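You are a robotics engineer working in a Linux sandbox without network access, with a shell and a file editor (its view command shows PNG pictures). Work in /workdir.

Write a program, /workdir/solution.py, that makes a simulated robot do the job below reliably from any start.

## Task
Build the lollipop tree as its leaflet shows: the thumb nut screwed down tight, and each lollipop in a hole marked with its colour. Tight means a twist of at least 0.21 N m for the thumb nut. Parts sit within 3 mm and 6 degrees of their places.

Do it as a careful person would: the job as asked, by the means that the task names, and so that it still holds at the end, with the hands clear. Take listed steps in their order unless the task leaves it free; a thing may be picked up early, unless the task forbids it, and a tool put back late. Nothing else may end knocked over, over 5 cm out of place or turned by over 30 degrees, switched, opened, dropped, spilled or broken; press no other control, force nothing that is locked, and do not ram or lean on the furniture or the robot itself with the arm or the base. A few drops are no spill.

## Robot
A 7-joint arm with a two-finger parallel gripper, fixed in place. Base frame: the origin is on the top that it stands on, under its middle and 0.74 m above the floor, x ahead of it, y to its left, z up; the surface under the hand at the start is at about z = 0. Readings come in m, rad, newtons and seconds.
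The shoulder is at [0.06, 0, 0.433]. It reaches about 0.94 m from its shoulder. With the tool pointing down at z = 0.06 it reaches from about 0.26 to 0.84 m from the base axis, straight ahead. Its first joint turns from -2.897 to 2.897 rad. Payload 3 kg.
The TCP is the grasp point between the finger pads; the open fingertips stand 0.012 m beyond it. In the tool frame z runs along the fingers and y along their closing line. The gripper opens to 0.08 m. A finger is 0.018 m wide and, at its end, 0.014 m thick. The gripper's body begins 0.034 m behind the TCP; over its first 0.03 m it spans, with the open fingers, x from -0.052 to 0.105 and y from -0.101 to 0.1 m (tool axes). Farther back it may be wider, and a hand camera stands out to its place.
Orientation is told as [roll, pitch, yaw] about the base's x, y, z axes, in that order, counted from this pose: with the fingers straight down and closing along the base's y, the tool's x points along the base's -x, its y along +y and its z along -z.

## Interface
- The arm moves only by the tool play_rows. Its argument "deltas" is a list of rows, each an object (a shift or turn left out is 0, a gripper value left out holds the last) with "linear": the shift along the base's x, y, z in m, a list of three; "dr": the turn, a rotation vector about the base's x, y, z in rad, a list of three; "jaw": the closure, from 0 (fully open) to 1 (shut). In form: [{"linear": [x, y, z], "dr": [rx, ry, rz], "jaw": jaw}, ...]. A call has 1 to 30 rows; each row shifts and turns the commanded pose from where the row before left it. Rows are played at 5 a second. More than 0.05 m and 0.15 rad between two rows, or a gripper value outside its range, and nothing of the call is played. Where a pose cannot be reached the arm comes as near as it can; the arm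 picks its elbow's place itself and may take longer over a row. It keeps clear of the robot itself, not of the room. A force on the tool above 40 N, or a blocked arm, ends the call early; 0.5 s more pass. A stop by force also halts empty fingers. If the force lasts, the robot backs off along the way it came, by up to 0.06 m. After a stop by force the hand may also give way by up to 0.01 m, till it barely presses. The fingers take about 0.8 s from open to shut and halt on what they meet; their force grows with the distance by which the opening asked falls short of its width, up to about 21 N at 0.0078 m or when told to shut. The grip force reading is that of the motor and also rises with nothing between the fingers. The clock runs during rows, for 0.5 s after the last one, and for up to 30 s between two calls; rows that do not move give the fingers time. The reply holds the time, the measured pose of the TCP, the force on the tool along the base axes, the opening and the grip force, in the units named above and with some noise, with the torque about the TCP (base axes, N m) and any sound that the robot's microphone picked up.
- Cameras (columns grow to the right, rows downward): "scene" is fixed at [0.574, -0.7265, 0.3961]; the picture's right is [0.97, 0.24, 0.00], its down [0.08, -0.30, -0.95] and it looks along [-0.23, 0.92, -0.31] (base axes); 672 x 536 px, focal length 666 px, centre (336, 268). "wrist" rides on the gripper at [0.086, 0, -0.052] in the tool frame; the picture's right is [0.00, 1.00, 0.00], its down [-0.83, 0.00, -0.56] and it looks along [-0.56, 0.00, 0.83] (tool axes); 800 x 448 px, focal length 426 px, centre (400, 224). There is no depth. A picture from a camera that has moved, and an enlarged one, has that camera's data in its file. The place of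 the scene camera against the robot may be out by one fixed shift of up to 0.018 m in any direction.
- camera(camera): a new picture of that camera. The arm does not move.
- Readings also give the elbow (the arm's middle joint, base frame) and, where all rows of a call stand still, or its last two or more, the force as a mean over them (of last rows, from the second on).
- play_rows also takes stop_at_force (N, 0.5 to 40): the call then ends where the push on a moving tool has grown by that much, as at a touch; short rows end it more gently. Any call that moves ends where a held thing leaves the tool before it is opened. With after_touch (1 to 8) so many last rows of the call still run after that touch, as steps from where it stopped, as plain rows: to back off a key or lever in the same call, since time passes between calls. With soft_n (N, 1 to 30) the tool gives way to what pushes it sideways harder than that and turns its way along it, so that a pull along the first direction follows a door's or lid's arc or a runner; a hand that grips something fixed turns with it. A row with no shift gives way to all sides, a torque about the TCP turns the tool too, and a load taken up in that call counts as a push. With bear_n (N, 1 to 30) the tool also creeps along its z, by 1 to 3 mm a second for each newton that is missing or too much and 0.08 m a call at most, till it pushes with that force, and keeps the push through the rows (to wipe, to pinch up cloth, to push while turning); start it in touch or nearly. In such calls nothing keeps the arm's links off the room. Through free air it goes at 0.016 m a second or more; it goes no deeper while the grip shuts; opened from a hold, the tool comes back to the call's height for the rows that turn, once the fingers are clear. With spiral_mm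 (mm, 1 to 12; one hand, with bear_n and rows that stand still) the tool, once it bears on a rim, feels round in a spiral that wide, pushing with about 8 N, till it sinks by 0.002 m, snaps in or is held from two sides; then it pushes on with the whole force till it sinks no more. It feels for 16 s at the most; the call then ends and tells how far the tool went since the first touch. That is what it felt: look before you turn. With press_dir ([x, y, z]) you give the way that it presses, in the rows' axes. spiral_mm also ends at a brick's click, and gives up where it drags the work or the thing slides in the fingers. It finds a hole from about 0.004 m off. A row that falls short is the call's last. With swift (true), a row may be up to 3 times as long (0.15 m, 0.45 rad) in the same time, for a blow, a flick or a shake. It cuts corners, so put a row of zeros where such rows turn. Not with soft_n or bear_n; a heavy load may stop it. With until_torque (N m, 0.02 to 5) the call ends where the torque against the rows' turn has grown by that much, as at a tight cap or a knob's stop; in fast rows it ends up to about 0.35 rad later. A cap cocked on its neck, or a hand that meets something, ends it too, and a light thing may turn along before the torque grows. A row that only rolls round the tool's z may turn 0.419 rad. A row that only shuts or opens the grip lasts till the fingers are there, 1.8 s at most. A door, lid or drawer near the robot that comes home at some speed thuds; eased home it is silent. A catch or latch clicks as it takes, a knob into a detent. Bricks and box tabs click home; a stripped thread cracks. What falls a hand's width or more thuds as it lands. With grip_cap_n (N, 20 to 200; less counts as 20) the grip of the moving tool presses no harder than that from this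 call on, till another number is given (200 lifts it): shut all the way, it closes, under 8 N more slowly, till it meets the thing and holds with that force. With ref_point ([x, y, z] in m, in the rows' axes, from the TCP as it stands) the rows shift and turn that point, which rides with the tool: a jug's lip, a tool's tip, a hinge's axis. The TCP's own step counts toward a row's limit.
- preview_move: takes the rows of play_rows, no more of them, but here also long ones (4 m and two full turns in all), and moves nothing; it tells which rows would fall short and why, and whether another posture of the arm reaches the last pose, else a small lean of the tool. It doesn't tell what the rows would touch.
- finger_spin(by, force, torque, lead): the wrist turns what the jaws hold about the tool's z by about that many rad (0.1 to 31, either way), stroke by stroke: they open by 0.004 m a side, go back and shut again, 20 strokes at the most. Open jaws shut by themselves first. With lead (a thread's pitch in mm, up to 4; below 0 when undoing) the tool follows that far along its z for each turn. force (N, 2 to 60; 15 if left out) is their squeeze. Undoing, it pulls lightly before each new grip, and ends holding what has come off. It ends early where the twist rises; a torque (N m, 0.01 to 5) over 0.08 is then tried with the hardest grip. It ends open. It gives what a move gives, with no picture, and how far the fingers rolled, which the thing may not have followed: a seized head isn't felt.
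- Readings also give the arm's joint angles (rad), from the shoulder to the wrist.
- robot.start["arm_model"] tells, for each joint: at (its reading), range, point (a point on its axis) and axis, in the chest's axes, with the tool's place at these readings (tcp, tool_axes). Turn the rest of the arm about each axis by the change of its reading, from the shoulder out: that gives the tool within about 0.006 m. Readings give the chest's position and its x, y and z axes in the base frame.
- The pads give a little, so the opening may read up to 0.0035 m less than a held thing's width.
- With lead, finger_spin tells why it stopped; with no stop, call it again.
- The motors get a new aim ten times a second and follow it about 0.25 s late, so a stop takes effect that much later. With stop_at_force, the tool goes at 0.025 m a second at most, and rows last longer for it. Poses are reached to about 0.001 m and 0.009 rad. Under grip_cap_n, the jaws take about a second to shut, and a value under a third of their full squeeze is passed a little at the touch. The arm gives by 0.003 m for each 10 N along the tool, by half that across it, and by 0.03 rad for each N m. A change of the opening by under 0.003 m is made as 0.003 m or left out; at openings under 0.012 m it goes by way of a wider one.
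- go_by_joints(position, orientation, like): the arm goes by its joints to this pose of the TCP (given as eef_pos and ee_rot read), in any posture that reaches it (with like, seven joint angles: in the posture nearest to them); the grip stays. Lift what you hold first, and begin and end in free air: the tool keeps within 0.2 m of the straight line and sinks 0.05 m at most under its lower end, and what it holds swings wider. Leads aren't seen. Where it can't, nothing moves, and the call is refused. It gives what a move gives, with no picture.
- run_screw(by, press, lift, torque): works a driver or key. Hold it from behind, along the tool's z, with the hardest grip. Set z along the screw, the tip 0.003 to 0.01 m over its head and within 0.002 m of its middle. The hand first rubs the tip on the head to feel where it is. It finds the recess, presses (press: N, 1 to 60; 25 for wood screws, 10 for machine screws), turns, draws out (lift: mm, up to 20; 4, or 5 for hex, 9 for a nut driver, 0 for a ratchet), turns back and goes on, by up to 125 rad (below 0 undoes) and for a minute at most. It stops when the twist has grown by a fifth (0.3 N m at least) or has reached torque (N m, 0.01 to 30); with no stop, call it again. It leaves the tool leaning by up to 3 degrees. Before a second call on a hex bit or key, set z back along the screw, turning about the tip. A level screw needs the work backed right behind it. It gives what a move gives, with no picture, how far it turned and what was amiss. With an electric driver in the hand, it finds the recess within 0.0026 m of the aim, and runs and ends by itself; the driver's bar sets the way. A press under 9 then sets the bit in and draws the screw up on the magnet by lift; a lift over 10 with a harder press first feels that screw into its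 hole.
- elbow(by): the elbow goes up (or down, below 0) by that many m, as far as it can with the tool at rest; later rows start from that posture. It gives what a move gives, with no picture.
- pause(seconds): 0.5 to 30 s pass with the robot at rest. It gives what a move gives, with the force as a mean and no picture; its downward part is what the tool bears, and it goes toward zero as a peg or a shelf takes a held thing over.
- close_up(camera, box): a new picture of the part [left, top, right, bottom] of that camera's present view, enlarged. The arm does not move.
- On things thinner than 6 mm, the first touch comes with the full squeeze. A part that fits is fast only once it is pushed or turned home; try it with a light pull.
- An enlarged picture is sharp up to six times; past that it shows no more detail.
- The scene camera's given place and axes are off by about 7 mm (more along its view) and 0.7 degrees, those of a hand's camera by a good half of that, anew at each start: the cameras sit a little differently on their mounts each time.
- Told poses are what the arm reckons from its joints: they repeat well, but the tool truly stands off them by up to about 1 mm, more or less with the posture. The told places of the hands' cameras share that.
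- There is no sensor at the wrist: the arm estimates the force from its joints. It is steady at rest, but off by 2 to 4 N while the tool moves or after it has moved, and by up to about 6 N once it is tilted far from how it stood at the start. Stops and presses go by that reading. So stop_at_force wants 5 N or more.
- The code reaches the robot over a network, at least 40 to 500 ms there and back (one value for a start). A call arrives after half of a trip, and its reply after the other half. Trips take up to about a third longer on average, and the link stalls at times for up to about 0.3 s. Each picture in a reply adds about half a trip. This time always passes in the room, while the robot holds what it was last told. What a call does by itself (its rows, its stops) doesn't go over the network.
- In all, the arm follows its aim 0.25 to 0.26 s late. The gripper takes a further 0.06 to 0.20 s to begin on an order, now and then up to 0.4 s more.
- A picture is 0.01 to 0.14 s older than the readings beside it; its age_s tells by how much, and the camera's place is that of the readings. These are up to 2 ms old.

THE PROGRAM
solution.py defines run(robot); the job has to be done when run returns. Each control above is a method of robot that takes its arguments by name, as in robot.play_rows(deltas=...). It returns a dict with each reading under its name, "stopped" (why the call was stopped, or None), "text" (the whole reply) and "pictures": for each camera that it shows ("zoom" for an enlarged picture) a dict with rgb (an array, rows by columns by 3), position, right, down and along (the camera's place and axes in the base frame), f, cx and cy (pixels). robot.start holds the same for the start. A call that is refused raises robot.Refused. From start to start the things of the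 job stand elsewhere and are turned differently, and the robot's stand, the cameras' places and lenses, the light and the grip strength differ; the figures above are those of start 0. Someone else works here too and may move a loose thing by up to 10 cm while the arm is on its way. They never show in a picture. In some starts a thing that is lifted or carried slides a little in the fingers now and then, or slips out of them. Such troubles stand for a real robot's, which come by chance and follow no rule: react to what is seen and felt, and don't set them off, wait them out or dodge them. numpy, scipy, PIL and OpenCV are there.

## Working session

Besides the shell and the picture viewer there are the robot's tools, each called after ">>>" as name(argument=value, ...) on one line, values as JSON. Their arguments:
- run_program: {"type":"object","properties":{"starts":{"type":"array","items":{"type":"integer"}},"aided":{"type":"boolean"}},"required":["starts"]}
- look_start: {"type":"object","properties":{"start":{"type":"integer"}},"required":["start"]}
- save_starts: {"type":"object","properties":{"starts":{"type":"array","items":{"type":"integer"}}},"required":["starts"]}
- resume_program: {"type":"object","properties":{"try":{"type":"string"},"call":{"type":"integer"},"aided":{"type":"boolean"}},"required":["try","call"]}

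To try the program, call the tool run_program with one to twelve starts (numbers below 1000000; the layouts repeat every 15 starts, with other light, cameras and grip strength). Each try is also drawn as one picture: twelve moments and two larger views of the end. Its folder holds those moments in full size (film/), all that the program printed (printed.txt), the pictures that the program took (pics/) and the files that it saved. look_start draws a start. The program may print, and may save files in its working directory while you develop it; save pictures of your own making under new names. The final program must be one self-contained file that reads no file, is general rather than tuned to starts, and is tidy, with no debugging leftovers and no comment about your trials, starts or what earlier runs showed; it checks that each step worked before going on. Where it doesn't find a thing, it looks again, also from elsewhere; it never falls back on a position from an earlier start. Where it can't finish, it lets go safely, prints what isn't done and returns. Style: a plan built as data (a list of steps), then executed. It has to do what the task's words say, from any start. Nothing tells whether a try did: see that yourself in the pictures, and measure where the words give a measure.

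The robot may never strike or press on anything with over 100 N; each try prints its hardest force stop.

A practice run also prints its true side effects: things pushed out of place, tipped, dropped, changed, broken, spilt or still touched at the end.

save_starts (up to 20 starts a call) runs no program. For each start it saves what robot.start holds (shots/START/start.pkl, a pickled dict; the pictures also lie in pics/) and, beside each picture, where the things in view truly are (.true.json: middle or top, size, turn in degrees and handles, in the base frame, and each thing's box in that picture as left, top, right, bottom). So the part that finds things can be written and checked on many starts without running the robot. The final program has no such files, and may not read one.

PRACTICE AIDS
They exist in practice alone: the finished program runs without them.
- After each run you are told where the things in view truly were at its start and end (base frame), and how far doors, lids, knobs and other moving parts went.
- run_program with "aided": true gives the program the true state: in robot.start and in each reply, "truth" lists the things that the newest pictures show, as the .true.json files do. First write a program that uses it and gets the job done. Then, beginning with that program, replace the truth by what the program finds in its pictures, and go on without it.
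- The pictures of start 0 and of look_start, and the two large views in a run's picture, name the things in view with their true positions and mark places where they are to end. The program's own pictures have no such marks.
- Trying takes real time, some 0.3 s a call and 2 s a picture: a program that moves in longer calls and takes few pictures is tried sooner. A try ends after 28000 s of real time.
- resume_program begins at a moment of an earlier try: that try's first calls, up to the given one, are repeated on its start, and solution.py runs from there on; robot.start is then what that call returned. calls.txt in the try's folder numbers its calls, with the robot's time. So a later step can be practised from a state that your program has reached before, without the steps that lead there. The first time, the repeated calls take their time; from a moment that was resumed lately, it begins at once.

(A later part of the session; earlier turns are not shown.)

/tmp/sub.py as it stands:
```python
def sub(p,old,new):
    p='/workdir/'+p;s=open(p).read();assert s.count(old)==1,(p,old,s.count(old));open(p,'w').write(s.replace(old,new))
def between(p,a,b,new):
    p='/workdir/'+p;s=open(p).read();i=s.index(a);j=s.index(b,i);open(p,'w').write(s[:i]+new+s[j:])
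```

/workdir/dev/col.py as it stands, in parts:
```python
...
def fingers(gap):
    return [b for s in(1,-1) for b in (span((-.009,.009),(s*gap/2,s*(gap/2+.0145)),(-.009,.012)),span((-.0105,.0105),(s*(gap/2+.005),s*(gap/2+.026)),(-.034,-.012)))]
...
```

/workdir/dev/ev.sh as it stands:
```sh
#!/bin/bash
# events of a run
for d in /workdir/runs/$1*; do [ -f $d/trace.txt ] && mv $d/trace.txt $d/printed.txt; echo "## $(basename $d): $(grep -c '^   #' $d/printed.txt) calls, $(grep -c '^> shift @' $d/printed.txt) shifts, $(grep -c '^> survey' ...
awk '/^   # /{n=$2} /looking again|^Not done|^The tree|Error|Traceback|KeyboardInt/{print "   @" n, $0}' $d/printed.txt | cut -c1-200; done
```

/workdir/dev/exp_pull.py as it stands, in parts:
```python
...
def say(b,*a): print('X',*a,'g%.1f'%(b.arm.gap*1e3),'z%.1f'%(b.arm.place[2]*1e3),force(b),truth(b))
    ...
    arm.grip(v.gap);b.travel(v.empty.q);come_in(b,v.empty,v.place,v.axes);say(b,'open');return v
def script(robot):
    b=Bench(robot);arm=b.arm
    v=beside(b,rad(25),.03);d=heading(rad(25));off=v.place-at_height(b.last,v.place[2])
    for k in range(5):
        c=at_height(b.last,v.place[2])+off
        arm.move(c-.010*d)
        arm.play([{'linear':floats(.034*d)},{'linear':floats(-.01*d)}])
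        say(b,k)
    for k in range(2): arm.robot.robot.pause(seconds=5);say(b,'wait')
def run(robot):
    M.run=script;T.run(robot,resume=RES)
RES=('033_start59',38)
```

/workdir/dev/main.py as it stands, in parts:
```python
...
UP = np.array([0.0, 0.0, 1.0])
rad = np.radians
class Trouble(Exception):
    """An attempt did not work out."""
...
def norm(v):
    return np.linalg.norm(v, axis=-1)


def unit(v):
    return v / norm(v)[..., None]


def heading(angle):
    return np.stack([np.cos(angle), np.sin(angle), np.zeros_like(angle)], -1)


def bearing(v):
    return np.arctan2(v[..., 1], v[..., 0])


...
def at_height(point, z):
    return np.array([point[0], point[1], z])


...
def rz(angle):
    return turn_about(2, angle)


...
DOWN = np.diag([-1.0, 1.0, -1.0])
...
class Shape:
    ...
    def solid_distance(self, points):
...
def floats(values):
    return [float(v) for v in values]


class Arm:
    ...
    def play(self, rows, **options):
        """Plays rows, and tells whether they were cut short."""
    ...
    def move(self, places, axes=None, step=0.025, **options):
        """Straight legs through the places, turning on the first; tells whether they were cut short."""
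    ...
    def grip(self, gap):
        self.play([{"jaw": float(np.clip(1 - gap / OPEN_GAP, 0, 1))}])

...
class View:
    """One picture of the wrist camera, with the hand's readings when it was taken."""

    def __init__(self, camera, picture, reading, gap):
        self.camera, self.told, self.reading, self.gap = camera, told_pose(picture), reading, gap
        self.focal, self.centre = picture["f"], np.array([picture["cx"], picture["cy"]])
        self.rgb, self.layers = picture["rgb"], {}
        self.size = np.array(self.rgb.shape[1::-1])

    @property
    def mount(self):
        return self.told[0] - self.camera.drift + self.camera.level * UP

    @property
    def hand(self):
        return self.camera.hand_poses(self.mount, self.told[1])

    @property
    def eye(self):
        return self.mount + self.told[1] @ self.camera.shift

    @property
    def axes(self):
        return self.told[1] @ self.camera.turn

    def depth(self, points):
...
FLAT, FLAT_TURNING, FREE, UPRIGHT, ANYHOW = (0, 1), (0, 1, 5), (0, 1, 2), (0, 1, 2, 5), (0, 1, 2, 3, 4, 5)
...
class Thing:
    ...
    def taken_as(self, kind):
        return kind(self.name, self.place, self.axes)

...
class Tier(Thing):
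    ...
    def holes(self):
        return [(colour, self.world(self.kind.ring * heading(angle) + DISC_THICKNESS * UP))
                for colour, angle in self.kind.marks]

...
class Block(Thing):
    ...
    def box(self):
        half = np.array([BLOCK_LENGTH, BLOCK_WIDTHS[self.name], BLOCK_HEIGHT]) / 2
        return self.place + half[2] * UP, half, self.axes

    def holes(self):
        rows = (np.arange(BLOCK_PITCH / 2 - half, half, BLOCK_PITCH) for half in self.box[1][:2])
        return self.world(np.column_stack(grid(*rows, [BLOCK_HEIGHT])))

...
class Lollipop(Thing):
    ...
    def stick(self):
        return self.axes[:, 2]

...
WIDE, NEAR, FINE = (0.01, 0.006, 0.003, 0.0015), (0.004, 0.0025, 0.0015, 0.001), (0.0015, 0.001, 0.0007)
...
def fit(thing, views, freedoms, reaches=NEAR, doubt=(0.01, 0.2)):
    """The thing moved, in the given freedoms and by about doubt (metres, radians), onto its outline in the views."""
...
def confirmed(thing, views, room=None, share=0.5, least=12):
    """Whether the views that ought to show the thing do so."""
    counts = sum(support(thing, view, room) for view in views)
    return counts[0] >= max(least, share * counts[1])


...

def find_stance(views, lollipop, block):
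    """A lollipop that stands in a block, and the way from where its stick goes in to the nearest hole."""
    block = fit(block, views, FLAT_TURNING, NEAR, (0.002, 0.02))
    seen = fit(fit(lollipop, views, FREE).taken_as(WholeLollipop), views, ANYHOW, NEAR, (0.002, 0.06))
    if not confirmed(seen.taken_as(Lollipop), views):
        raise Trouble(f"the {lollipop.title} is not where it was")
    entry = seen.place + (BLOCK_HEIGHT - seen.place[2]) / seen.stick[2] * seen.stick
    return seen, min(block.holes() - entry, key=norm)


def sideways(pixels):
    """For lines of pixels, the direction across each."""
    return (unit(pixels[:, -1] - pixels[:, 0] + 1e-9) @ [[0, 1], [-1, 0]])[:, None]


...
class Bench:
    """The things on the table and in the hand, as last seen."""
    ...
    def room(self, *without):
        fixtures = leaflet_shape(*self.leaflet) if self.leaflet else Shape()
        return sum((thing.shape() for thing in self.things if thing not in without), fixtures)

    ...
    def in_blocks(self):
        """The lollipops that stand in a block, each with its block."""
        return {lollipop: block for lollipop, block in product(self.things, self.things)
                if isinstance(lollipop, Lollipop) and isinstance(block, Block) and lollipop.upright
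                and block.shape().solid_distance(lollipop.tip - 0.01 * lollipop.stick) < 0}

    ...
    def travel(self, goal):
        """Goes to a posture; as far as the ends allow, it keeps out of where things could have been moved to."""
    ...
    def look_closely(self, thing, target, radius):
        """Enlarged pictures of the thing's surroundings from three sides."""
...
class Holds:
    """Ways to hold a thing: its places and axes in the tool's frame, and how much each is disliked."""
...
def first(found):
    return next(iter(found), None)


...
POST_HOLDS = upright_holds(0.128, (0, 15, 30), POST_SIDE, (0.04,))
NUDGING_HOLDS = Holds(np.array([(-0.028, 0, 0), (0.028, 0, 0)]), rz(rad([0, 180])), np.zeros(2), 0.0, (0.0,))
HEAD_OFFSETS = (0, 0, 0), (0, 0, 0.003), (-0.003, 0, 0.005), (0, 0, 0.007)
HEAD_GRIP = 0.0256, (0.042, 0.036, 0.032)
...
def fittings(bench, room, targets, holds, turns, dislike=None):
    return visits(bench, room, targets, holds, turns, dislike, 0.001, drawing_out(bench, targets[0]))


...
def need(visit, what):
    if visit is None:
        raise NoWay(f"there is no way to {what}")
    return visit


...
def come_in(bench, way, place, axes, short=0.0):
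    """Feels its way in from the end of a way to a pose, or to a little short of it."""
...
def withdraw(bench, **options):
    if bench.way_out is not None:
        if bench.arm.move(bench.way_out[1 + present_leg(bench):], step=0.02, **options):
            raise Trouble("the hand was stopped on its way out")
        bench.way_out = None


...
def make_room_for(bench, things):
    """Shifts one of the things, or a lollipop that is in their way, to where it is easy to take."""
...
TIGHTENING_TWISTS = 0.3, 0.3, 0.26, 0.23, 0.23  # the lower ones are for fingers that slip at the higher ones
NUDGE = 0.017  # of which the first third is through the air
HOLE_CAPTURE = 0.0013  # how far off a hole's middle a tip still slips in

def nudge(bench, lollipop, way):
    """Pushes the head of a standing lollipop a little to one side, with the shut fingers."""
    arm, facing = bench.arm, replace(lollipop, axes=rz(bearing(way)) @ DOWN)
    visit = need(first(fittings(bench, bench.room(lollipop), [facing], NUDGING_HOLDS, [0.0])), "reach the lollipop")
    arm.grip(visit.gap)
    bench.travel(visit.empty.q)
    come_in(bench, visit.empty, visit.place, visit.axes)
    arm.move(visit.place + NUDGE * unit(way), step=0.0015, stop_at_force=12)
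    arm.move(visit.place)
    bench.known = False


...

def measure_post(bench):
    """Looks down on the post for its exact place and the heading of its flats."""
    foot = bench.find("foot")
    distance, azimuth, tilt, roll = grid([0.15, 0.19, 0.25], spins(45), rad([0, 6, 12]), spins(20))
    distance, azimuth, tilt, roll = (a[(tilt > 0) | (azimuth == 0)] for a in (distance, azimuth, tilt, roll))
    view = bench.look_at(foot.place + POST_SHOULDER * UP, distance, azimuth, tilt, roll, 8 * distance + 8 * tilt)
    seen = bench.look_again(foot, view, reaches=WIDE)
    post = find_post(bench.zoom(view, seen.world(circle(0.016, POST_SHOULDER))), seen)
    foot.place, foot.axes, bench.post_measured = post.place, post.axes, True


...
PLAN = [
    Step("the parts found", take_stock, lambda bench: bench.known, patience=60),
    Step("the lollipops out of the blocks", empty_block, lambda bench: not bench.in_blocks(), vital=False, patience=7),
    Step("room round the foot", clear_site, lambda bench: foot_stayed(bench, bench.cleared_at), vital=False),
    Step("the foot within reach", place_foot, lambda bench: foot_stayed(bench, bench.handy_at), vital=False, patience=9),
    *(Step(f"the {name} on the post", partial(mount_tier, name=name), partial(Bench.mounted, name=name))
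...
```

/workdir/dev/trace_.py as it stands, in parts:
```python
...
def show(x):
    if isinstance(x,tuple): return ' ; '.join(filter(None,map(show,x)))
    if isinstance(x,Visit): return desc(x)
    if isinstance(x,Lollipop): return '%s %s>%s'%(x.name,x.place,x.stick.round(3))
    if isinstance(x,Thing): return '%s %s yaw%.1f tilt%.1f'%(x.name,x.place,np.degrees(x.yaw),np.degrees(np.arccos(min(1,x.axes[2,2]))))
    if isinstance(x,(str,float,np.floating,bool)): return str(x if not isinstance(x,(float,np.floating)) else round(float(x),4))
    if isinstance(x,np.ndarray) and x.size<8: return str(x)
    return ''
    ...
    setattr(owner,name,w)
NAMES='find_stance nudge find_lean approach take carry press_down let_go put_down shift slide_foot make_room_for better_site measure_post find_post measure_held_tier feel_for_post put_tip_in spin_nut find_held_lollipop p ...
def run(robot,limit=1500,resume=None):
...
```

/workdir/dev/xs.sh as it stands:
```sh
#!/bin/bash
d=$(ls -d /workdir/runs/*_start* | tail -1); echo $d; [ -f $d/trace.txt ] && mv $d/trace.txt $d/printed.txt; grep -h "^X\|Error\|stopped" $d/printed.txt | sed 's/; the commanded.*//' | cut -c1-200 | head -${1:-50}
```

>>> resume_program(try="033_start59", call=36, aided=true)

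```text
start 59: the program ran to its end; ended at 123 s after 32 calls; force stops 0; side effects: none; picture: runs/034_start59/film.png
truly, at the start (base frame, m): lollipop tree foot middle [0.354, 0.098, 0.079], turned -25.0 degrees; large tier middle [0.498, 0.265, 0.03], turned -145.0 degrees; small tier middle [0.222, -0.05, 0.025], turned 20.0 degrees; red lollipop middle [0.278, -0.288, 0.052], turned -17.0 degrees; yellow lollipop middle [0.795, 0.243, 0.008], turned 46.0 degrees; red lollipop middle [0.435, -0.26, 0.008], turned -124.0 degrees; yellow lollipop middle [0.381, -0.362, 0.008], turned -103.0 degrees; red lollipop middle [0.507, -0.146, 0.008], turned -120.0 degrees; yellow lollipop middle [0.488, -0.174, 0.008], turned -107.0 degrees; red lollipop middle [0.795, 0.065, 0.008], turned -12.0 degrees; yellow lollipop middle [0.334, -0.424, 0.008], turned 155.0 degrees; green lollipop middle [0.446, -0.067, 0.008], turned -11.0 degrees; green lollipop middle [0.118, -0.197, 0.008], turned -62.0 degrees; green lollipop middle [0.524, 0.019, 0.008], turned 26.0 degrees; green lollipop middle [0.591, -0.07, 0.008], turned -36.0 degrees; thumb nut middle [0.384, -0.286, 0.013], turned 123.0 degrees
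truly, at the end (base frame, m): lollipop tree foot middle [0.354, 0.098, 0.079], turned -25.0 degrees; large tier middle [0.498, 0.265, 0.03], turned -145.0 degrees; small tier middle [0.222, -0.05, 0.025], turned 20.0 degrees; red lollipop middle [0.307, -0.264, 0.052], turned -14.0 degrees; yellow lollipop middle [0.795, 0.243, 0.008], turned 46.0 degrees; red lollipop middle [0.435, -0.26, 0.008], turned -124.0 degrees; red lollipop middle [0.507, -0.146, 0.008], turned -120.0 degrees; yellow lollipop middle [0.488, -0.174, 0.008], turned -107.0 degrees; red lollipop middle [0.795, 0.065, 0.008], turned -12.0 degrees; yellow lollipop middle [0.334, -0.424, 0.008], turned 155.0 degrees; green lollipop middle [0.449, -0.064, 0.009], turned -11.0 degrees; green lollipop middle [0.118, -0.197, 0.008], turned -62.0 degrees; green lollipop middle [0.524, 0.019, 0.008], turned 26.0 degrees; green lollipop middle [0.591, -0.07, 0.008], turned -36.0 degrees; thumb nut middle [0.384, -0.286, 0.013], turned 123.0 degrees; wide lollipop block middle [0.345, -0.182, 0.014], turned -132.0 degrees
X wait g29.9 z44.2 [1.2 4.5 2. ] red  [0.307, -0.264, 0.052] y-14.0 t0 | wide [0.345, -0.182, 0.014] y-132.0 t0 rel [86. 27. 38.]
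```

```bash
/workdir/dev/xs.sh
```

```text
/workdir/runs/034_start59
X red [ 0.2779 -0.2874  0.0846] c2.5 gap30 a-55 f0 off[ 37   0 -18] legs2/1 [-0.4698  0.671  -0.5736]
X open g29.9 z44.5 [0.7 3.5 0.6] red  [0.278, -0.288, 0.052] y-17.0 t0 | wide [0.321, -0.208, 0.014] y-135.0 t0 rel [87. 26. 38.]
X 0 g29.9 z43.7 [0.9 3.1 1.6] red  [0.284, -0.284, 0.052] y-17.0 t0 | wide [0.325, -0.204, 0.014] y-134.0 t0 rel [86. 26. 38.]
X 1 g29.9 z43.9 [0.1 4.2 0.4] red  [0.291, -0.282, 0.052] y-16.0 t0 | wide [0.331, -0.201, 0.014] y-133.0 t0 rel [87. 26. 38.]
X 2 g29.9 z43.8 [-1.8  3.1  1.7] red  [0.297, -0.276, 0.052] y-15.0 t0 | wide [0.336, -0.195, 0.014] y-133.0 t0 rel [86. 27. 38.]
X 3 g29.9 z44.0 [-0.2  2.6  0.3] red  [0.303, -0.27, 0.052] y-14.0 t0 | wide [0.341, -0.189, 0.014] y-132.0 t0 rel [86. 26. 38.]
X 4 g29.9 z44.2 [1.3 4.5 1.9] red  [0.307, -0.264, 0.052] y-14.0 t0 | wide [0.345, -0.182, 0.014] y-132.0 t0 rel [86. 27. 38.]
X wait g29.9 z44.2 [1.4 4.5 1.8] red  [0.307, -0.264, 0.052] y-14.0 t0 | wide [0.345, -0.182, 0.014] y-132.0 t0 rel [86. 27. 38.]
X wait g29.9 z44.2 [1.2 4.5 2. ] red  [0.307, -0.264, 0.052] y-14.0 t0 | wide [0.345, -0.182, 0.014] y-132.0 t0 rel [86. 27. 38.]
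```

```bash
cd /workdir; python3 - <<'E'
s=open('dev/exp_pull.py').read()
a=s.index('def script');b=s.index('def run(')
s=s[:a]+'''def script(robot):
    b=Bench(robot);arm=b.arm;lol=first(b.in_blocks());way=rad(22);d=heading(way)
    lol.place=np.array([.2783,-.2877,.085]);lol.axes=rz(way)@DOWN
    h=Holds(np.array([(0,0,.026)]),np.eye(3)[None],np.zeros(1),.016,(.016,))
    v=first(fittings(b,b.room(lol),[lol],h,rad([90,-90])))
    arm.grip(v.gap);b.travel(v.empty.q);come_in(b,v.empty,v.place,v.axes);say(b,'over')
    arm.play([{}]*5,bear_n=15);say(b,'bear')
    for k in range(2):
        for sgn,n in ((1,4),(1,4),(-1,6)):
            arm.play([{'linear':floats(sgn*.001*d)}]*n,bear_n=15);say(b,k,sgn,arm.place)
    arm.move(arm.aim[0]+.03*UP)
    for k in range(2): arm.robot.robot.pause(seconds=5);say(b,'wait')
'''+s[b:]
open('dev/exp_pull.py','w').write(s)
E
```

```text
(no output)
```

>>> resume_program(try="033_start59", call=36, aided=true)

```text
start 59: the program ran to its end; ended at 124 s after 39 calls; force stops 4, the hardest at 40 N; side effects: none; picture: runs/035_start59/film.png
truly, at the start (base frame, m): lollipop tree foot middle [0.354, 0.098, 0.079], turned -25.0 degrees; large tier middle [0.498, 0.265, 0.03], turned -145.0 degrees; small tier middle [0.222, -0.05, 0.025], turned 20.0 degrees; red lollipop middle [0.278, -0.288, 0.052], turned -17.0 degrees; yellow lollipop middle [0.795, 0.243, 0.008], turned 46.0 degrees; red lollipop middle [0.435, -0.26, 0.008], turned -124.0 degrees; yellow lollipop middle [0.381, -0.362, 0.008], turned -103.0 degrees; red lollipop middle [0.507, -0.146, 0.008], turned -120.0 degrees; yellow lollipop middle [0.488, -0.174, 0.008], turned -107.0 degrees; red lollipop middle [0.795, 0.065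, 0.008], turned -12.0 degrees; yellow lollipop middle [0.334, -0.424, 0.008], turned 155.0 degrees; green lollipop middle [0.446, -0.067, 0.008], turned -11.0 degrees; green lollipop middle [0.118, -0.197, 0.008], turned -62.0 degrees; green lollipop middle [0.524, 0.019, 0.008], turned 26.0 degrees; green lollipop middle [0.591, -0.07, 0.008], turned -36.0 degrees; thumb nut middle [0.384, -0.286, 0.013], turned 123.0 degrees
truly, at the end (base frame, m): lollipop tree foot middle [0.354, 0.098, 0.079], turned -25.0 degrees; large tier middle [0.498, 0.265, 0.03], turned -145.0 degrees; small tier middle [0.222, -0.05, 0.025], turned 20.0 degrees; red lollipop middle [0.273, -0.271, 0.052], turned -16.0 degrees; yellow lollipop middle [0.795, 0.243, 0.008], turned 46.0 degrees; red lollipop middle [0.435, -0.26, 0.008], turned -124.0 degrees; yellow lollipop middle [0.381, -0.362, 0.008], turned -103.0 degrees; red lollipop middle [0.507, -0.146, 0.008], turned -120.0 degrees; yellow lollipop middle [0.488, -0.174, 0.008], turned -107.0 degrees; red lollipop middle [0.795, 0.065, 0.008], turned -12.0 degrees; yellow lollipop middle [0.334, -0.424, 0.008], turned 155.0 degrees; green lollipop middle [0.446, -0.067, 0.008], turned -11.0 degrees; green lollipop middle [0.118, -0.197, 0.008], turned -62.0 degrees; green lollipop middle [0.524, 0.019, 0.008], turned 26.0 degrees; green lollipop middle [0.591, -0.07, 0.008], turned -36.0 degrees; thumb nut middle [0.384, -0.286, 0.013], turned 123.0 degrees
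X wait g15.6 z87.6 [-1.  -0.8  2.1] red  [0.273, -0.271, 0.052] y-16.0 t2 | wide [0.317, -0.196, 0.014] y-138.0 t0 rel [83. 26. 38.]
```

```bash
/workdir/dev/xs.sh
```

```text
/workdir/runs/035_start59
X over g15.6 z110.8 [-0.9  0.2  1.5] red  [0.278, -0.288, 0.052] y-17.0 t0
   # 42 play_rows {'bear_n': 15, 'rows': 5} t85 [ 0.2791 -0.2894  0.1091] F [-1.8 -0.4  2.2] g 0.0156 stopped in row 4: the force on the tool passed its limit at 40 N (the readings are from after the 
X bear g15.6 z108.8 [-0.7 -1.9  2.9] red  [0.275, -0.279, 0.052] y-19.0 t1
   # 43 play_rows {'bear_n': 15, 'rows': 4} t88 [ 0.2797 -0.2901  0.1089] F [-0.3 -0.4  0.1] g 0.0156 stopped in row 3: the force on the tool passed its limit at 40 N (the readings are from after the 
X 0 1 [ 0.2797 -0.2901  0.1086] g15.6 z108.6 [ 0.3 -0.8  0.7] red  [0.277, -0.284, 0.052] y-18.0 t2
X 0 1 [ 0.2832 -0.2883  0.1022] g15.6 z102.2 [-0.8  1.4  2.2] red  [0.276, -0.272, 0.052] y-5.0 t2
X 0 -1 [ 0.278  -0.2904  0.0882] g15.6 z88.2 [0.4 1.1 1.5] red  [0.273, -0.271, 0.052] y-11.0 t2
X 1 1 [ 0.2812 -0.2891  0.0757] g15.6 z75.7 [-0.1  1.9  2.2] red  [0.273, -0.271, 0.052] y-12.0 t2 | wide [0.317, -0.196, 0.014] y-138.0 t0 rel [83. 26. 38.]
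X 1 1 [ 0.2855 -0.2875  0.0661] g15.6 z66.1 [-1.1  1.2  1. ] red  [0.273, -0.271, 0.052] y-12.0 t2 | wide [0.317, -0.196, 0.014] y-138.0 t0 rel [83. 26. 38.]
X 1 -1 [ 0.2817 -0.2912  0.0623] g15.6 z62.3 [ 0.8  1.3 14.5] red  [0.272, -0.272, 0.052] y-13.0 t3 | wide [0.317, -0.196, 0.014] y-138.0 t0 rel [84. 26. 38.]
X wait g15.6 z87.6 [-0.9 -0.7  1.9] red  [0.273, -0.271, 0.052] y-16.0 t2 | wide [0.317, -0.196, 0.014] y-138.0 t0 rel [83. 26. 38.]
X wait g15.6 z87.6 [-1.  -0.8  2.1] red  [0.273, -0.271, 0.052] y-16.0 t2 | wide [0.317, -0.196, 0.014] y-138.0 t0 rel [83. 26. 38.]
```

```bash
cd /workdir; python3 - <<'E'
s=open('dev/exp_pull.py').read()
a=s.index('def script');b=s.index('def run(')
s=s[:a]+'''def script(robot):
    b=Bench(robot);arm=b.arm;lol=first(b.in_blocks());way=rad(25);d=heading(way)
    lol.place=np.array([.2783,-.2877,.085]);lol.axes=rz(way)@DOWN
    h=Holds(np.array([(0,0,.0)]),np.eye(3)[None],np.zeros(1),.031,(.031,))
    v=first(fittings(b,b.room(lol),[lol],h,rad([90,-90])))
    arm.grip(v.gap);b.travel(v.empty.q);come_in(b,v.empty,v.place,v.axes);say(b,'over')
    for k in range(10):
        arm.play(([{'linear':floats(.003*d)}]*3+[{'linear':floats(-.003*d)}]*5+[{'linear':floats(.003*d)}]*2)*2);say(b,k,arm.place[:2])
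        if norm((b.last-arm.aim[0])[:2])>.012: break
        e=at_height(b.last-arm.aim[0],0);arm.move(arm.aim[0]+e-d*(e@d))
    arm.move(arm.aim[0]+.03*UP)
    for k in range(2): arm.robot.robot.pause(seconds=5);say(b,'wait')
'''+s[b:]
open('dev/exp_pull.py','w').write(s)
E
```

```text
(no output)
```

>>> resume_program(try="033_start59", call=36, aided=true)

```text
start 59: the program ran to its end; ended at 123 s after 29 calls; force stops 0; side effects: none; picture: runs/036_start59/film.png
truly, at the start (base frame, m): lollipop tree foot middle [0.354, 0.098, 0.079], turned -25.0 degrees; large tier middle [0.498, 0.265, 0.03], turned -145.0 degrees; small tier middle [0.222, -0.05, 0.025], turned 20.0 degrees; red lollipop middle [0.278, -0.288, 0.052], turned -17.0 degrees; yellow lollipop middle [0.795, 0.243, 0.008], turned 46.0 degrees; red lollipop middle [0.435, -0.26, 0.008], turned -124.0 degrees; yellow lollipop middle [0.381, -0.362, 0.008], turned -103.0 degrees; red lollipop middle [0.507, -0.146, 0.008], turned -120.0 degrees; yellow lollipop middle [0.488, -0.174, 0.008], turned -107.0 degrees; red lollipop middle [0.795, 0.065, 0.008], turned -12.0 degrees; yellow lollipop middle [0.334, -0.424, 0.008], turned 155.0 degrees; green lollipop middle [0.446, -0.067, 0.008], turned -11.0 degrees; green lollipop middle [0.118, -0.197, 0.008], turned -62.0 degrees; green lollipop middle [0.524, 0.019, 0.008], turned 26.0 degrees; green lollipop middle [0.591, -0.07, 0.008], turned -36.0 degrees; thumb nut middle [0.384, -0.286, 0.013], turned 123.0 degrees
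truly, at the end (base frame, m): lollipop tree foot middle [0.354, 0.098, 0.079], turned -25.0 degrees; large tier middle [0.498, 0.265, 0.03], turned -145.0 degrees; small tier middle [0.222, -0.05, 0.025], turned 20.0 degrees; red lollipop middle [0.275, -0.277, 0.052], turned -52.0 degrees; yellow lollipop middle [0.795, 0.243, 0.008], turned 46.0 degrees; red lollipop middle [0.435, -0.26, 0.008], turned -124.0 degrees; yellow lollipop middle [0.381, -0.362, 0.008], turned -103.0 degrees; red lollipop middle [0.507, -0.146, 0.008], turned -120.0 degrees; yellow lollipop middle [0.488, -0.174, 0.008], turned -107.0 degrees; red lollipop middle [0.795, 0.065, 0.008], turned -12.0 degrees; yellow lollipop middle [0.334, -0.424, 0.008], turned 155.0 degrees; green lollipop middle [0.446, -0.067, 0.008], turned -11.0 degrees; green lollipop middle [0.118, -0.197, 0.008], turned -62.0 degrees; green lollipop middle [0.524, 0.019, 0.008], turned 26.0 degrees; green lollipop middle [0.591, -0.07, 0.008], turned -36.0 degrees; thumb nut middle [0.384, -0.286, 0.013], turned 123.0 degrees
X wait g31.0 z114.9 [-0.2  0.6  0.5] red  [0.275, -0.277, 0.052] y-52.0 t2
```

```bash
/workdir/dev/xs.sh
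```

```text
/workdir/runs/036_start59
X over g31.0 z84.7 [-1.2  0.2  1.5] red  [0.278, -0.288, 0.052] y-17.0 t0
X 0 [ 0.2783 -0.2879] g31.0 z84.8 [-1.   0.6 -0.6] red  [0.277, -0.289, 0.052] y-18.0 t0
X 1 [ 0.2784 -0.2885] g31.0 z85.0 [-0.4  1.6  0.5] red  [0.276, -0.288, 0.052] y-48.0 t0
X 2 [ 0.2776 -0.2874] g31.0 z84.6 [ 0.9  1.6 -0.1] red  [0.27, -0.276, 0.052] y-50.0 t1
X wait g31.0 z114.9 [-0.3  0.5  0.2] red  [0.275, -0.277, 0.052] y-52.0 t2
X wait g31.0 z114.9 [-0.2  0.6  0.5] red  [0.275, -0.277, 0.052] y-52.0 t2
```

```bash
cd /workdir/dev; python3 - <<'E'
from sub import *
between('src/f_find.py','def find_stance(','def sideways(','''def find_stance(views, lollipop, block):
    """A lollipop that stands in a block, and the way from the sunk part of its stick to the nearest hole."""
    block = fit(block, views, FLAT_TURNING, NEAR, (0.002, 0.02))
    seen = fit(fit(lollipop, views, FREE).taken_as(WholeLollipop), views, ANYHOW, NEAR, (0.002, 0.06))
    if not confirmed(seen.taken_as(Lollipop), views):
        raise Trouble(f"the {lollipop.title} is not where it was")
    return seen.taken_as(Lollipop), min((block.holes() - seen.shank) * (1, 1, 0), key=norm)


''')
sub('src/e_things.py','''    @property
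    def upright(self):
        return self.stick[2] < -0.75
''','''    @property
    def shank(self):
        """The middle of the part of the stick that goes into a hole."""
        return self.tip - 0.011 * self.stick

    @property
    def upright(self):
        return self.stick[2] < -0.75
''')
sub('src/g_bench.py','solid_distance(lollipop.tip - 0.01 * lollipop.stick) < 0}','solid_distance(lollipop.shank) < 0}')
sub('src/h_plan.py','''NUDGING_HOLDS = Holds(np.array([(-0.028, 0, 0), (0.028, 0, 0)]), rz(rad([0, 180])), np.zeros(2), 0.0, (0.0,))
''','''ROCKING_HOLD = Holds(np.zeros((1, 3)), np.eye(3)[None], np.zeros(1), 0.032, (0.032,))
''')
between('src/j_steps.py','def nudge(','def measure_post(','''def rock(bench, lollipop, way):
    """Rocks the head of a standing lollipop to and fro along a way, between open fingers."""
    arm, facing = bench.arm, replace(lollipop, axes=rz(bearing(way)) @ DOWN)
    visit = need(first(fittings(bench, bench.room(lollipop), [facing], ROCKING_HOLD, rad([90, -90]))), "reach the lollipop")
    arm.grip(visit.gap)
    bench.travel(visit.empty.q)
    come_in(bench, visit.empty, visit.place, visit.axes)
    arm.move(visit.place + np.outer(ROCKING, unit(way)), step=0.0032)
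    withdraw(bench)
    bench.known = False


def empty_block(bench):
    """Draws a lollipop out of its block; if it is jammed at the edge of its hole, rocks it loose instead."""
    lollipop, block = first(bench.in_blocks().items())
    views = bench.look_closely(lollipop, lollipop.place + 0.04 * lollipop.stick, 0.06)
    seen, way = find_stance(need(views or None, "look at the block"), lollipop, block)
    lollipop.place, lollipop.axes = seen.place, seen.axes
    if norm(way) > 0.002:
        return rock(bench, lollipop, way)
    make_room_for(bench, [lollipop])


''')
sub('src/j_steps.py','NUDGE = 0.017  # of which the first third is through the air','ROCKING = 0.0095, -0.006, 0.0095, -0.006, 0.0')
E
./build.sh; sed -i 's/find_stance nudge/find_stance rock/' trace_.py
cat > exp_first.py <<'E'
import sys; sys.path.insert(0,'/workdir/dev')
import trace_ as T
import main as M
from main import *
from exp_pull import truth
def run(robot):
    del M.PLAN[2:]
    f=M.find_stance;box=[]
    init=Bench.__init__
    def init2(b,r): box.append(b);init(b,r)
    Bench.__init__=init2
    Bench.inspect_nut=lambda *a:None
    def g(*a):
        r=f(*a);print('X',T.show(r[0]),np.round(r[1]@a[2].axes*1e3,1)[:2],T.show(a[2]));return r
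    M.find_stance=g
    T.run(robot)
E
echo "import sys; sys.path.insert(0,'/workdir/dev')
from exp_first import run" > ../solution.py
```

```text
(no output)
```

>>> run_program(starts=[14,29,44,59,74,89], aided=true)

```text
start 14: the program ran to its end; ended at 329 s after 158 calls; force stops 0; side effects: none; picture: runs/037_start14/film.png
truly, at the start (base frame, m): large tier middle [0.498, 0.265, 0.03], turned -145.0 degrees; red lollipop middle [0.278, -0.288, 0.052], turned -17.0 degrees; red lollipop middle [0.435, -0.26, 0.008], turned -124.0 degrees; yellow lollipop middle [0.381, -0.362, 0.008], turned -103.0 degrees; red lollipop middle [0.507, -0.146, 0.008], turned -120.0 degrees; yellow lollipop middle [0.488, -0.174, 0.008], turned -107.0 degrees; red lollipop middle [0.795, 0.065, 0.008], turned -12.0 degrees; yellow lollipop middle [0.334, -0.424, 0.008], turned 155.0 degrees; green lollipop middle [0.446, -0.067, 0.008], turned -11.0 degrees; green lollipop middle [0.118, -0.197, 0.008], turned -62.0 degrees; green lollipop middle [0.524, 0.019, 0.008], turned 26.0 degrees; green lollipop middle [0.591, -0.07, 0.008], turned -36.0 degrees; thumb nut middle [0.384, -0.286, 0.013], turned 123.0 degrees; stepped side panel middle [0.035, -0.573, 0.104], turned -135.0 degrees; stepped side panel middle [-0.014, -0.622, 0.104], turned -135.0 degrees; side panel rest middle [0.01, -0.598, 0.013], turned -135.0 degrees
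truly, at the end (base frame, m): lollipop tree foot middle [0.354, 0.098, 0.079], turned -25.0 degrees; large tier middle [0.498, 0.265, 0.03], turned -145.0 degrees; small tier middle [0.222, -0.05, 0.025], turned 20.0 degrees; red lollipop middle [0.581, 0.487, 0.009], turned -145.0 degrees; red lollipop middle [0.435, -0.26, 0.008], turned -124.0 degrees; yellow lollipop middle [0.381, -0.362, 0.008], turned -103.0 degrees; red lollipop middle [0.507, -0.146, 0.008], turned -120.0 degrees; yellow lollipop middle [0.488, -0.174, 0.008], turned -107.0 degrees; red lollipop middle [0.795, 0.065, 0.008], turned -12.0 degrees; yellow lollipop middle [0.334, -0.424, 0.008], turned 155.0 degrees; green lollipop middle [0.446, -0.067, 0.008], turned -11.0 degrees; green lollipop middle [0.118, -0.197, 0.008], turned -62.0 degrees; green lollipop middle [0.524, 0.019, 0.008], turned 26.0 degrees; green lollipop middle [0.591, -0.07, 0.008], turned -36.0 degrees; thumb nut middle [0.384, -0.286, 0.013], turned 123.0 degrees
The tree is built.

start 29: the program ran to its end; ended at 443 s after 245 calls; force stops 0; side effects: none; picture: runs/037_start29/film.png
truly, at the start (base frame, m): large tier middle [0.498, 0.265, 0.03], turned -145.0 degrees; small tier middle [0.222, -0.05, 0.025], turned 20.0 degrees; red lollipop middle [0.278, -0.288, 0.052], turned -17.0 degrees; yellow lollipop middle [0.795, 0.243, 0.008], turned 46.0 degrees; red lollipop middle [0.435, -0.26, 0.008], turned -124.0 degrees; yellow lollipop middle [0.381, -0.362, 0.008], turned -103.0 degrees; red lollipop middle [0.507, -0.146, 0.008], turned -120.0 degrees; yellow lollipop middle [0.488, -0.174, 0.008], turned -107.0 degrees; red lollipop middle [0.795, 0.065, 0.008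], turned -12.0 degrees; yellow lollipop middle [0.334, -0.424, 0.008], turned 155.0 degrees; green lollipop middle [0.446, -0.067, 0.008], turned -11.0 degrees; green lollipop middle [0.118, -0.197, 0.008], turned -62.0 degrees; green lollipop middle [0.524, 0.019, 0.008], turned 26.0 degrees; green lollipop middle [0.591, -0.07, 0.008], turned -36.0 degrees; thumb nut middle [0.384, -0.286, 0.013], turned 123.0 degrees; long lollipop block middle [0.693, 0.071, 0.014], turned -135.0 degrees
truly, at the end (base frame, m): lollipop tree foot middle [0.354, 0.098, 0.079], turned -25.0 degrees; large tier middle [0.498, 0.265, 0.03], turned -145.0 degrees; small tier middle [0.222, -0.05, 0.025], turned 20.0 degrees; red lollipop middle [0.275, -0.281, 0.052], turned -23.0 degrees; red lollipop middle [0.435, -0.26, 0.008], turned -124.0 degrees; yellow lollipop middle [0.381, -0.362, 0.008], turned -103.0 degrees; red lollipop middle [0.507, -0.146, 0.008], turned -120.0 degrees; yellow lollipop middle [0.488, -0.174, 0.008], turned -107.0 degrees; red lollipop middle [0.795, 0.065, 0.008], turned -12.0 degrees; yellow lollipop middle [0.334, -0.424, 0.008], turned 155.0 degrees; green lollipop middle [0.446, -0.067, 0.008], turned -11.0 degrees; green lollipop middle [0.118, -0.197, 0.008], turned -62.0 degrees; green lollipop middle [0.524, 0.019, 0.008], turned 26.0 degrees; green lollipop middle [0.591, -0.07, 0.008], turned -36.0 degrees; thumb nut middle [0.384, -0.286, 0.013], turned 123.0 degrees; lollipop tree leaflet middle [0.671, -0.204, 0.133], turned -135.0 degrees
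Not done: the lollipops out of the blocks

start 44: the program ran to its end; ended at 251 s after 143 calls; force stops 0; side effects: none; picture: runs/037_start44/film.png
truly, at the start (base frame, m): lollipop tree foot middle [0.354, 0.098, 0.079], turned -25.0 degrees; large tier middle [0.498, 0.265, 0.03], turned -145.0 degrees; red lollipop middle [0.278, -0.288, 0.052], turned -17.0 degrees; yellow lollipop middle [0.795, 0.243, 0.008], turned 46.0 degrees; red lollipop middle [0.435, -0.26, 0.008], turned -124.0 degrees; yellow lollipop middle [0.381, -0.362, 0.008], turned -103.0 degrees; red lollipop middle [0.507, -0.146, 0.008], turned -120.0 degrees; yellow lollipop middle [0.488, -0.174, 0.008], turned -107.0 degrees; red lollipop middle [0.795, 0.065, 0.008], turned -12.0 degrees; yellow lollipop middle [0.334, -0.424, 0.008], turned 155.0 degrees; green lollipop middle [0.446, -0.067, 0.008], turned -11.0 degrees; green lollipop middle [0.118, -0.197, 0.008], turned -62.0 degrees; green lollipop middle [0.524, 0.019, 0.008], turned 26.0 degrees; green lollipop middle [0.591, -0.07, 0.008], turned -36.0 degrees; thumb nut middle [0.384, -0.286, 0.013], turned 123.0 degrees; lollipop tree leaflet middle [0.671, -0.204, 0.133], turned -135.0 degrees
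truly, at the end (base frame, m): lollipop tree foot middle [0.354, 0.098, 0.079], turned -25.0 degrees; large tier middle [0.498, 0.265, 0.03], turned -145.0 degrees; red lollipop middle [0.56, 0.461, 0.008], turned -88.0 degrees; yellow lollipop middle [0.795, 0.243, 0.008], turned 46.0 degrees; red lollipop middle [0.435, -0.26, 0.008], turned -124.0 degrees; yellow lollipop middle [0.381, -0.362, 0.008], turned -103.0 degrees; red lollipop middle [0.507, -0.146, 0.008], turned -120.0 degrees; yellow lollipop middle [0.488, -0.174, 0.008], turned -107.0 degrees; red lollipop middle [0.795, 0.065, 0.008], turned -12.0 degrees; yellow lollipop middle [0.334, -0.424, 0.008], turned 155.0 degrees; green lollipop middle [0.446, -0.067, 0.008], turned -11.0 degrees; green lollipop middle [0.118, -0.197, 0.008], turned -62.0 degrees; green lollipop middle [0.524, 0.019, 0.008], turned 26.0 degrees; green lollipop middle [0.591, -0.07, 0.008], turned -36.0 degrees; thumb nut middle [0.384, -0.286, 0.013], turned 123.0 degrees; long lollipop block middle [0.693, 0.071, 0.014], turned -135.0 degrees
The tree is built.

start 59: the program ran to its end; ended at 319 s after 170 calls; force stops 0; side effects: none; picture: runs/037_start59/film.png
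truly, at the start (base frame, m): lollipop tree foot middle [0.354, 0.098, 0.079], turned -25.0 degrees; large tier middle [0.498, 0.265, 0.03], turned -145.0 degrees; small tier middle [0.222, -0.05, 0.025], turned 20.0 degrees; red lollipop middle [0.278, -0.288, 0.052], turned -17.0 degrees; yellow lollipop middle [0.795, 0.243, 0.008], turned 46.0 degrees; red lollipop middle [0.435, -0.26, 0.008], turned -124.0 degrees; yellow lollipop middle [0.381, -0.362, 0.008], turned -103.0 degrees; red lollipop middle [0.507, -0.146, 0.008], turned -120.0 degrees; yellow lollipop middle [0.488, -0.174, 0.008], turned -107.0 degrees; red lollipop middle [0.795, 0.065, 0.008], turned -12.0 degrees; yellow lollipop middle [0.334, -0.424, 0.008], turned 155.0 degrees; green lollipop middle [0.446, -0.067, 0.008], turned -11.0 degrees; green lollipop middle [0.118, -0.197, 0.008], turned -62.0 degrees; green lollipop middle [0.524, 0.019, 0.008], turned 26.0 degrees; green lollipop middle [0.591, -0.07, 0.008], turned -36.0 degrees; thumb nut middle [0.384, -0.286, 0.013], turned 123.0 degrees
truly, at the end (base frame, m): lollipop tree foot middle [0.354, 0.098, 0.079], turned -25.0 degrees; large tier middle [0.498, 0.265, 0.03], turned -145.0 degrees; small tier middle [0.222, -0.05, 0.025], turned 20.0 degrees; red lollipop middle [0.562, 0.469, 0.009], turned 61.0 degrees; yellow lollipop middle [0.795, 0.243, 0.008], turned 46.0 degrees; red lollipop middle [0.435, -0.26, 0.008], turned -124.0 degrees; yellow lollipop middle [0.381, -0.362, 0.008], turned -103.0 degrees; red lollipop middle [0.507, -0.146, 0.008], turned -120.0 degrees; yellow lollipop middle [0.488, -0.174, 0.008], turned -107.0 degrees; red lollipop middle [0.795, 0.065, 0.008], turned -12.0 degrees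; yellow lollipop middle [0.334, -0.424, 0.008], turned 155.0 degrees; green lollipop middle [0.446, -0.067, 0.008], turned -11.0 degrees; green lollipop middle [0.118, -0.197, 0.008], turned -62.0 degrees; green lollipop middle [0.524, 0.019, 0.008], turned 26.0 degrees; green lollipop middle [0.591, -0.07, 0.008], turned -36.0 degrees; thumb nut middle [0.384, -0.286, 0.013], turned 123.0 degrees
The tree is built.

start 74: the program ran to its end; ended at 268 s after 141 calls; force stops 0; side effects: none; picture: runs/037_start74/film.png
truly, at the start (base frame, m): lollipop tree foot middle [0.354, 0.098, 0.079], turned -25.0 degrees; large tier middle [0.498, 0.265, 0.03], turned -145.0 degrees; small tier middle [0.222, -0.05, 0.025], turned 20.0 degrees; red lollipop middle [0.278, -0.288, 0.052], turned -17.0 degrees; yellow lollipop middle [0.795, 0.243, 0.008], turned 46.0 degrees; red lollipop middle [0.435, -0.26, 0.008], turned -124.0 degrees; yellow lollipop middle [0.381, -0.362, 0.008], turned -103.0 degrees; red lollipop middle [0.507, -0.146, 0.008], turned -120.0 degrees; yellow lollipop middle [0.488, -0.174, 0.008], turned -107.0 degrees; red lollipop middle [0.795, 0.065, 0.008], turned -12.0 degrees; yellow lollipop middle [0.334, -0.424, 0.008], turned 155.0 degrees; green lollipop middle [0.446, -0.067, 0.008], turned -11.0 degrees; green lollipop middle [0.118, -0.197, 0.008], turned -62.0 degrees; green lollipop middle [0.524, 0.019, 0.008], turned 26.0 degrees; green lollipop middle [0.591, -0.07, 0.008], turned -36.0 degrees; thumb nut middle [0.384, -0.286, 0.013], turned 123.0 degrees
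truly, at the end (base frame, m): lollipop tree foot middle [0.354, 0.098, 0.079], turned -25.0 degrees; large tier middle [0.498, 0.265, 0.03], turned -145.0 degrees; small tier middle [0.222, -0.05, 0.025], turned 20.0 degrees; red lollipop middle [0.562, 0.464, 0.009], turned 58.0 degrees; yellow lollipop middle [0.795, 0.243, 0.008], turned 46.0 degrees; red lollipop middle [0.435, -0.26, 0.008], turned -124.0 degrees; yellow lollipop middle [0.381, -0.362, 0.008], turned -103.0 degrees; red lollipop middle [0.507, -0.146, 0.008], turned -120.0 degrees; yellow lollipop middle [0.488, -0.174, 0.008], turned -107.0 degrees; red lollipop middle [0.795, 0.065, 0.008], turned -12.0 degrees; yellow lollipop middle [0.334, -0.424, 0.008], turned 155.0 degrees; green lollipop middle [0.446, -0.067, 0.008], turned -11.0 degrees; green lollipop middle [0.118, -0.197, 0.008], turned -62.0 degrees; green lollipop middle [0.524, 0.019, 0.008], turned 26.0 degrees; green lollipop middle [0.591, -0.07, 0.008], turned -36.0 degrees; thumb nut middle [0.384, -0.286, 0.013], turned 123.0 degrees
The tree is built.

start 89: the program ran to its end; ended at 344 s after 212 calls; force stops 0; side effects: none; picture: runs/037_start89/film.png
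truly, at the start (base frame, m): lollipop tree foot middle [0.354, 0.098, 0.079], turned -25.0 degrees; large tier middle [0.498, 0.265, 0.03], turned -145.0 degrees; small tier middle [0.222, -0.05, 0.025], turned 20.0 degrees; red lollipop middle [0.278, -0.288, 0.052], turned -17.0 degrees; yellow lollipop middle [0.795, 0.243, 0.008], turned 46.0 degrees; red lollipop middle [0.435, -0.26, 0.008], turned -124.0 degrees; yellow lollipop middle [0.381, -0.362, 0.008], turned -103.0 degrees; red lollipop middle [0.507, -0.146, 0.008], turned -120.0 degrees; yellow lollipop middle [0.488, -0.174, 0.008], turned -107.0 degrees; red lollipop middle [0.795, 0.065, 0.008], turned -12.0 degrees; yellow lollipop middle [0.334, -0.424, 0.008], turned 155.0 degrees; green lollipop middle [0.446, -0.067, 0.008], turned -11.0 degrees; green lollipop middle [0.118, -0.197, 0.008], turned -62.0 degrees; green lollipop middle [0.524, 0.019, 0.008], turned 26.0 degrees; green lollipop middle [0.591, -0.07, 0.008], turned -36.0 degrees; thumb nut middle [0.384, -0.286, 0.013], turned 123.0 degrees
truly, at the end (base frame, m): lollipop tree foot middle [0.354, 0.098, 0.079], turned -25.0 degrees; large tier middle [0.498, 0.265, 0.03], turned -145.0 degrees; small tier middle [0.222, -0.05, 0.025], turned 20.0 degrees; red lollipop middle [0.269, -0.281, 0.052], turned -36.0 degrees; yellow lollipop middle [0.795, 0.243, 0.008], turned 46.0 degrees; red lollipop middle [0.435, -0.26, 0.008], turned -124.0 degrees; yellow lollipop middle [0.381, -0.362, 0.008], turned -103.0 degrees; red lollipop middle [0.507, -0.146, 0.008], turned -120.0 degrees; yellow lollipop middle [0.488, -0.174, 0.008], turned -107.0 degrees; red lollipop middle [0.795, 0.065, 0.008], turned -12.0 degrees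; yellow lollipop middle [0.334, -0.424, 0.008], turned 155.0 degrees; green lollipop middle [0.446, -0.067, 0.008], turned -11.0 degrees; green lollipop middle [0.118, -0.197, 0.008], turned -62.0 degrees; green lollipop middle [0.524, 0.019, 0.008], turned 26.0 degrees; green lollipop middle [0.591, -0.07, 0.008], turned -36.0 degrees; thumb nut middle [0.384, -0.286, 0.013], turned 123.0 degrees
Not done: the lollipops out of the blocks
```

```bash
cd /workdir; dev/ev.sh 037; for d in runs/037*; do echo $d; grep -h "^X" $d/printed.txt | cut -c1-220; done
```

```text
## 037_start14: 158 calls, 2 shifts, 5 surveys, 0 misses
   @103 the lollipops out of the blocks: the red lollipop is not where it was; looking again
   @144 the lollipops out of the blocks: the red lollipop is not where it was; looking again
   @158 The tree is built.
## 037_start29: 245 calls, 0 shifts, 8 surveys, 0 misses
   @245 Not done: the lollipops out of the blocks
## 037_start44: 143 calls, 2 shifts, 4 surveys, 0 misses
   @104 the lollipops out of the blocks: the red lollipop is not where it was; looking again
   @143 The tree is built.
## 037_start59: 170 calls, 2 shifts, 5 surveys, 0 misses
   @130 the lollipops out of the blocks: the red lollipop is not where it was; looking again
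   @170 The tree is built.
## 037_start74: 141 calls, 2 shifts, 4 surveys, 0 misses
   @102 the lollipops out of the blocks: the red lollipop is not where it was; looking again
   @141 The tree is built.
## 037_start89: 212 calls, 1 shifts, 7 surveys, 0 misses
   @197 the lollipops out of the blocks: the red lollipop is not where it was; looking again
   @212 Not done: the lollipops out of the blocks
runs/037_start14
X red [ 0.2779 -0.2882  0.0844]>[ 0.006  0.003 -1.   ] [-3.2  1.6] wide block [ 0.3205 -0.2087  0.    ] yaw-135.2 tilt0.0
X red [ 0.2753 -0.2837  0.0843]>[-0.013 -0.005 -1.   ] [ 2.3 -1.2] wide block [ 0.3164 -0.2061  0.    ] yaw44.4 tilt0.0
X red [ 0.2736 -0.2845  0.0848]>[ 0.041  0.016 -0.999] [-0.7  0.1] wide block [ 0.3156 -0.2068  0.    ] yaw44.2 tilt0.0
X red [ 0.2737 -0.2846  0.0846]>[ 0.039  0.018 -0.999] [-0.3 -0.2] wide block [ 0.316  -0.2064  0.    ] yaw44.3 tilt0.0
runs/037_start29
X red [ 0.2788 -0.2876  0.0849]>[-0.003  0.007 -1.   ] [-3.4  1.8] wide block [ 0.3209 -0.2085  0.    ] yaw-135.1 tilt0.0
X red [ 0.2776 -0.2886  0.0846]>[-0.021  0.025 -0.999] [-3.7  4.4] wide block [ 0.3195 -0.2093  0.    ] yaw-134.3 tilt0.0
X red [ 0.2766 -0.2786  0.0846]>[ 0.011  0.003 -1.   ] [ 4.8 -2.1] wide block [ 0.3207 -0.1994  0.    ] yaw44.7 tilt0.0
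X red [ 0.2802 -0.2923  0.0847]>[ 0.02   0.017 -1.   ] [-3.4  2. ] wide block [ 0.3205 -0.211   0.    ] yaw-132.5 tilt0.0
X red [ 0.2791 -0.2901  0.0846]>[-0.033  0.044 -0.999] [-4.4  6.2] wide block [ 0.3189 -0.2089  0.    ] yaw-132.2 tilt0.0
X red [ 0.2764 -0.2852  0.0847]>[-0.032  0.042 -0.999] [-4.1  5.9] wide block [ 0.3177 -0.205   0.    ] yaw-133.7 tilt0.0
X red [ 0.276  -0.2808  0.0847]>[-0.016  0.029 -0.999] [-3.6  4.3] wide block [ 0.3183 -0.2011  0.    ] yaw-134.3 tilt0.0
runs/037_start44
X red [ 0.2795 -0.2872  0.0849]>[-0.003  0.006 -1.   ] [-3.3  1.6] wide block [ 0.3216 -0.2073  0.    ] yaw-135.1 tilt0.0
X red [ 0.277  -0.2862  0.0851]>[-0.     0.019 -1.   ] [ 3.2 -1.7] wide block [ 0.3199 -0.2061  0.    ] yaw44.5 tilt0.0
X red [ 0.2795 -0.2936  0.0857]>[ 0.02   0.017 -1.   ] [-0.4  0.2] wide block [ 0.3191 -0.2141  0.    ] yaw-134.4 tilt0.0
X red [ 0.2792 -0.2937  0.0853]>[ 0.026  0.015 -1.   ] [-0.2 -0.1] wide block [ 0.3191 -0.214   0.    ] yaw-134.4 tilt0.0
runs/037_start59
X red [ 0.2779 -0.2881  0.0855]>[-0.     0.005 -1.   ] [-3.6  1.3] wide block [ 0.3201 -0.2082  0.    ] yaw-135.0 tilt0.0
X red [ 0.2751 -0.2875  0.0851]>[-0.009  0.01  -1.   ] [ 4.2 -2. ] wide block [ 0.3185 -0.2078  0.    ] yaw44.6 tilt0.0
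X red [ 0.2897 -0.3081  0.0853]>[-0.019 -0.007 -1.   ] [-2.7  1.4] wide block [ 0.3224 -0.2262  0.    ] yaw-129.5 tilt0.0
X red [ 0.2866 -0.3064  0.0856]>[ 0.033  0.025 -0.999] [ 0.5 -0. ] wide block [ 0.3209 -0.2241  0.    ] yaw-130.2 tilt0.0
X red [ 0.2871 -0.306   0.0858]>[ 0.023  0.026 -0.999] [0.4 0.4] wide block [ 0.3209 -0.224   0.    ] yaw-130.3 tilt0.0
runs/037_start74
X red [ 0.2793 -0.2875  0.0848]>[-0.003  0.001 -1.   ] [-3.6  1.8] wide block [ 0.3216 -0.2086  0.    ] yaw-135.1 tilt0.0
X red [ 0.2742 -0.2823  0.0851]>[ 0.009  0.    -1.   ] [ 3.3 -1.4] wide block [ 0.3185 -0.204   0.    ] yaw44.2 tilt0.0
X red [ 0.2725 -0.2787  0.0853]>[-0.01  -0.029 -1.   ] [-0.3 -0.2] wide block [ 0.3125 -0.2043  0.    ] yaw43.3 tilt0.0
X red [ 0.2724 -0.2786  0.0856]>[-0.009 -0.03  -0.999] [-0.1 -0. ] wide block [ 0.3124 -0.2048  0.    ] yaw43.3 tilt0.0
runs/037_start89
X red [ 0.279  -0.2878  0.0846]>[ 0.003  0.015 -1.   ] [-3.3  1.8] wide block [ 0.3213 -0.2077  0.    ] yaw-135.0 tilt0.0
X red [ 0.2765 -0.2863  0.0847]>[ 0.009  0.002 -1.   ] [-3.4  1.7] wide block [ 0.3186 -0.2072  0.    ] yaw-134.7 tilt0.0
X red [ 0.276  -0.2857  0.0843]>[ 0.006  0.005 -1.   ] [-3.2  1.7] wide block [ 0.3164 -0.2053  0.    ] yaw-133.7 tilt0.0
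X red [ 0.2688 -0.2751  0.0845]>[ 0.021  0.009 -1.   ] [ 2.8 -1.5] wide block [ 0.3133 -0.1962  0.    ] yaw43.9 tilt0.0
X red [ 0.2677 -0.2732  0.0846]>[ 0.006 -0.002 -1.   ] [ 2.6 -1.7] wide block [ 0.3113 -0.1956  0.    ] yaw43.9 tilt0.0
X red [ 0.268  -0.2804  0.0851]>[ 0.035  0.016 -0.999] [0.5 0.3] wide block [ 0.3096 -0.2022  0.    ] yaw-135.4 tilt0.0
```

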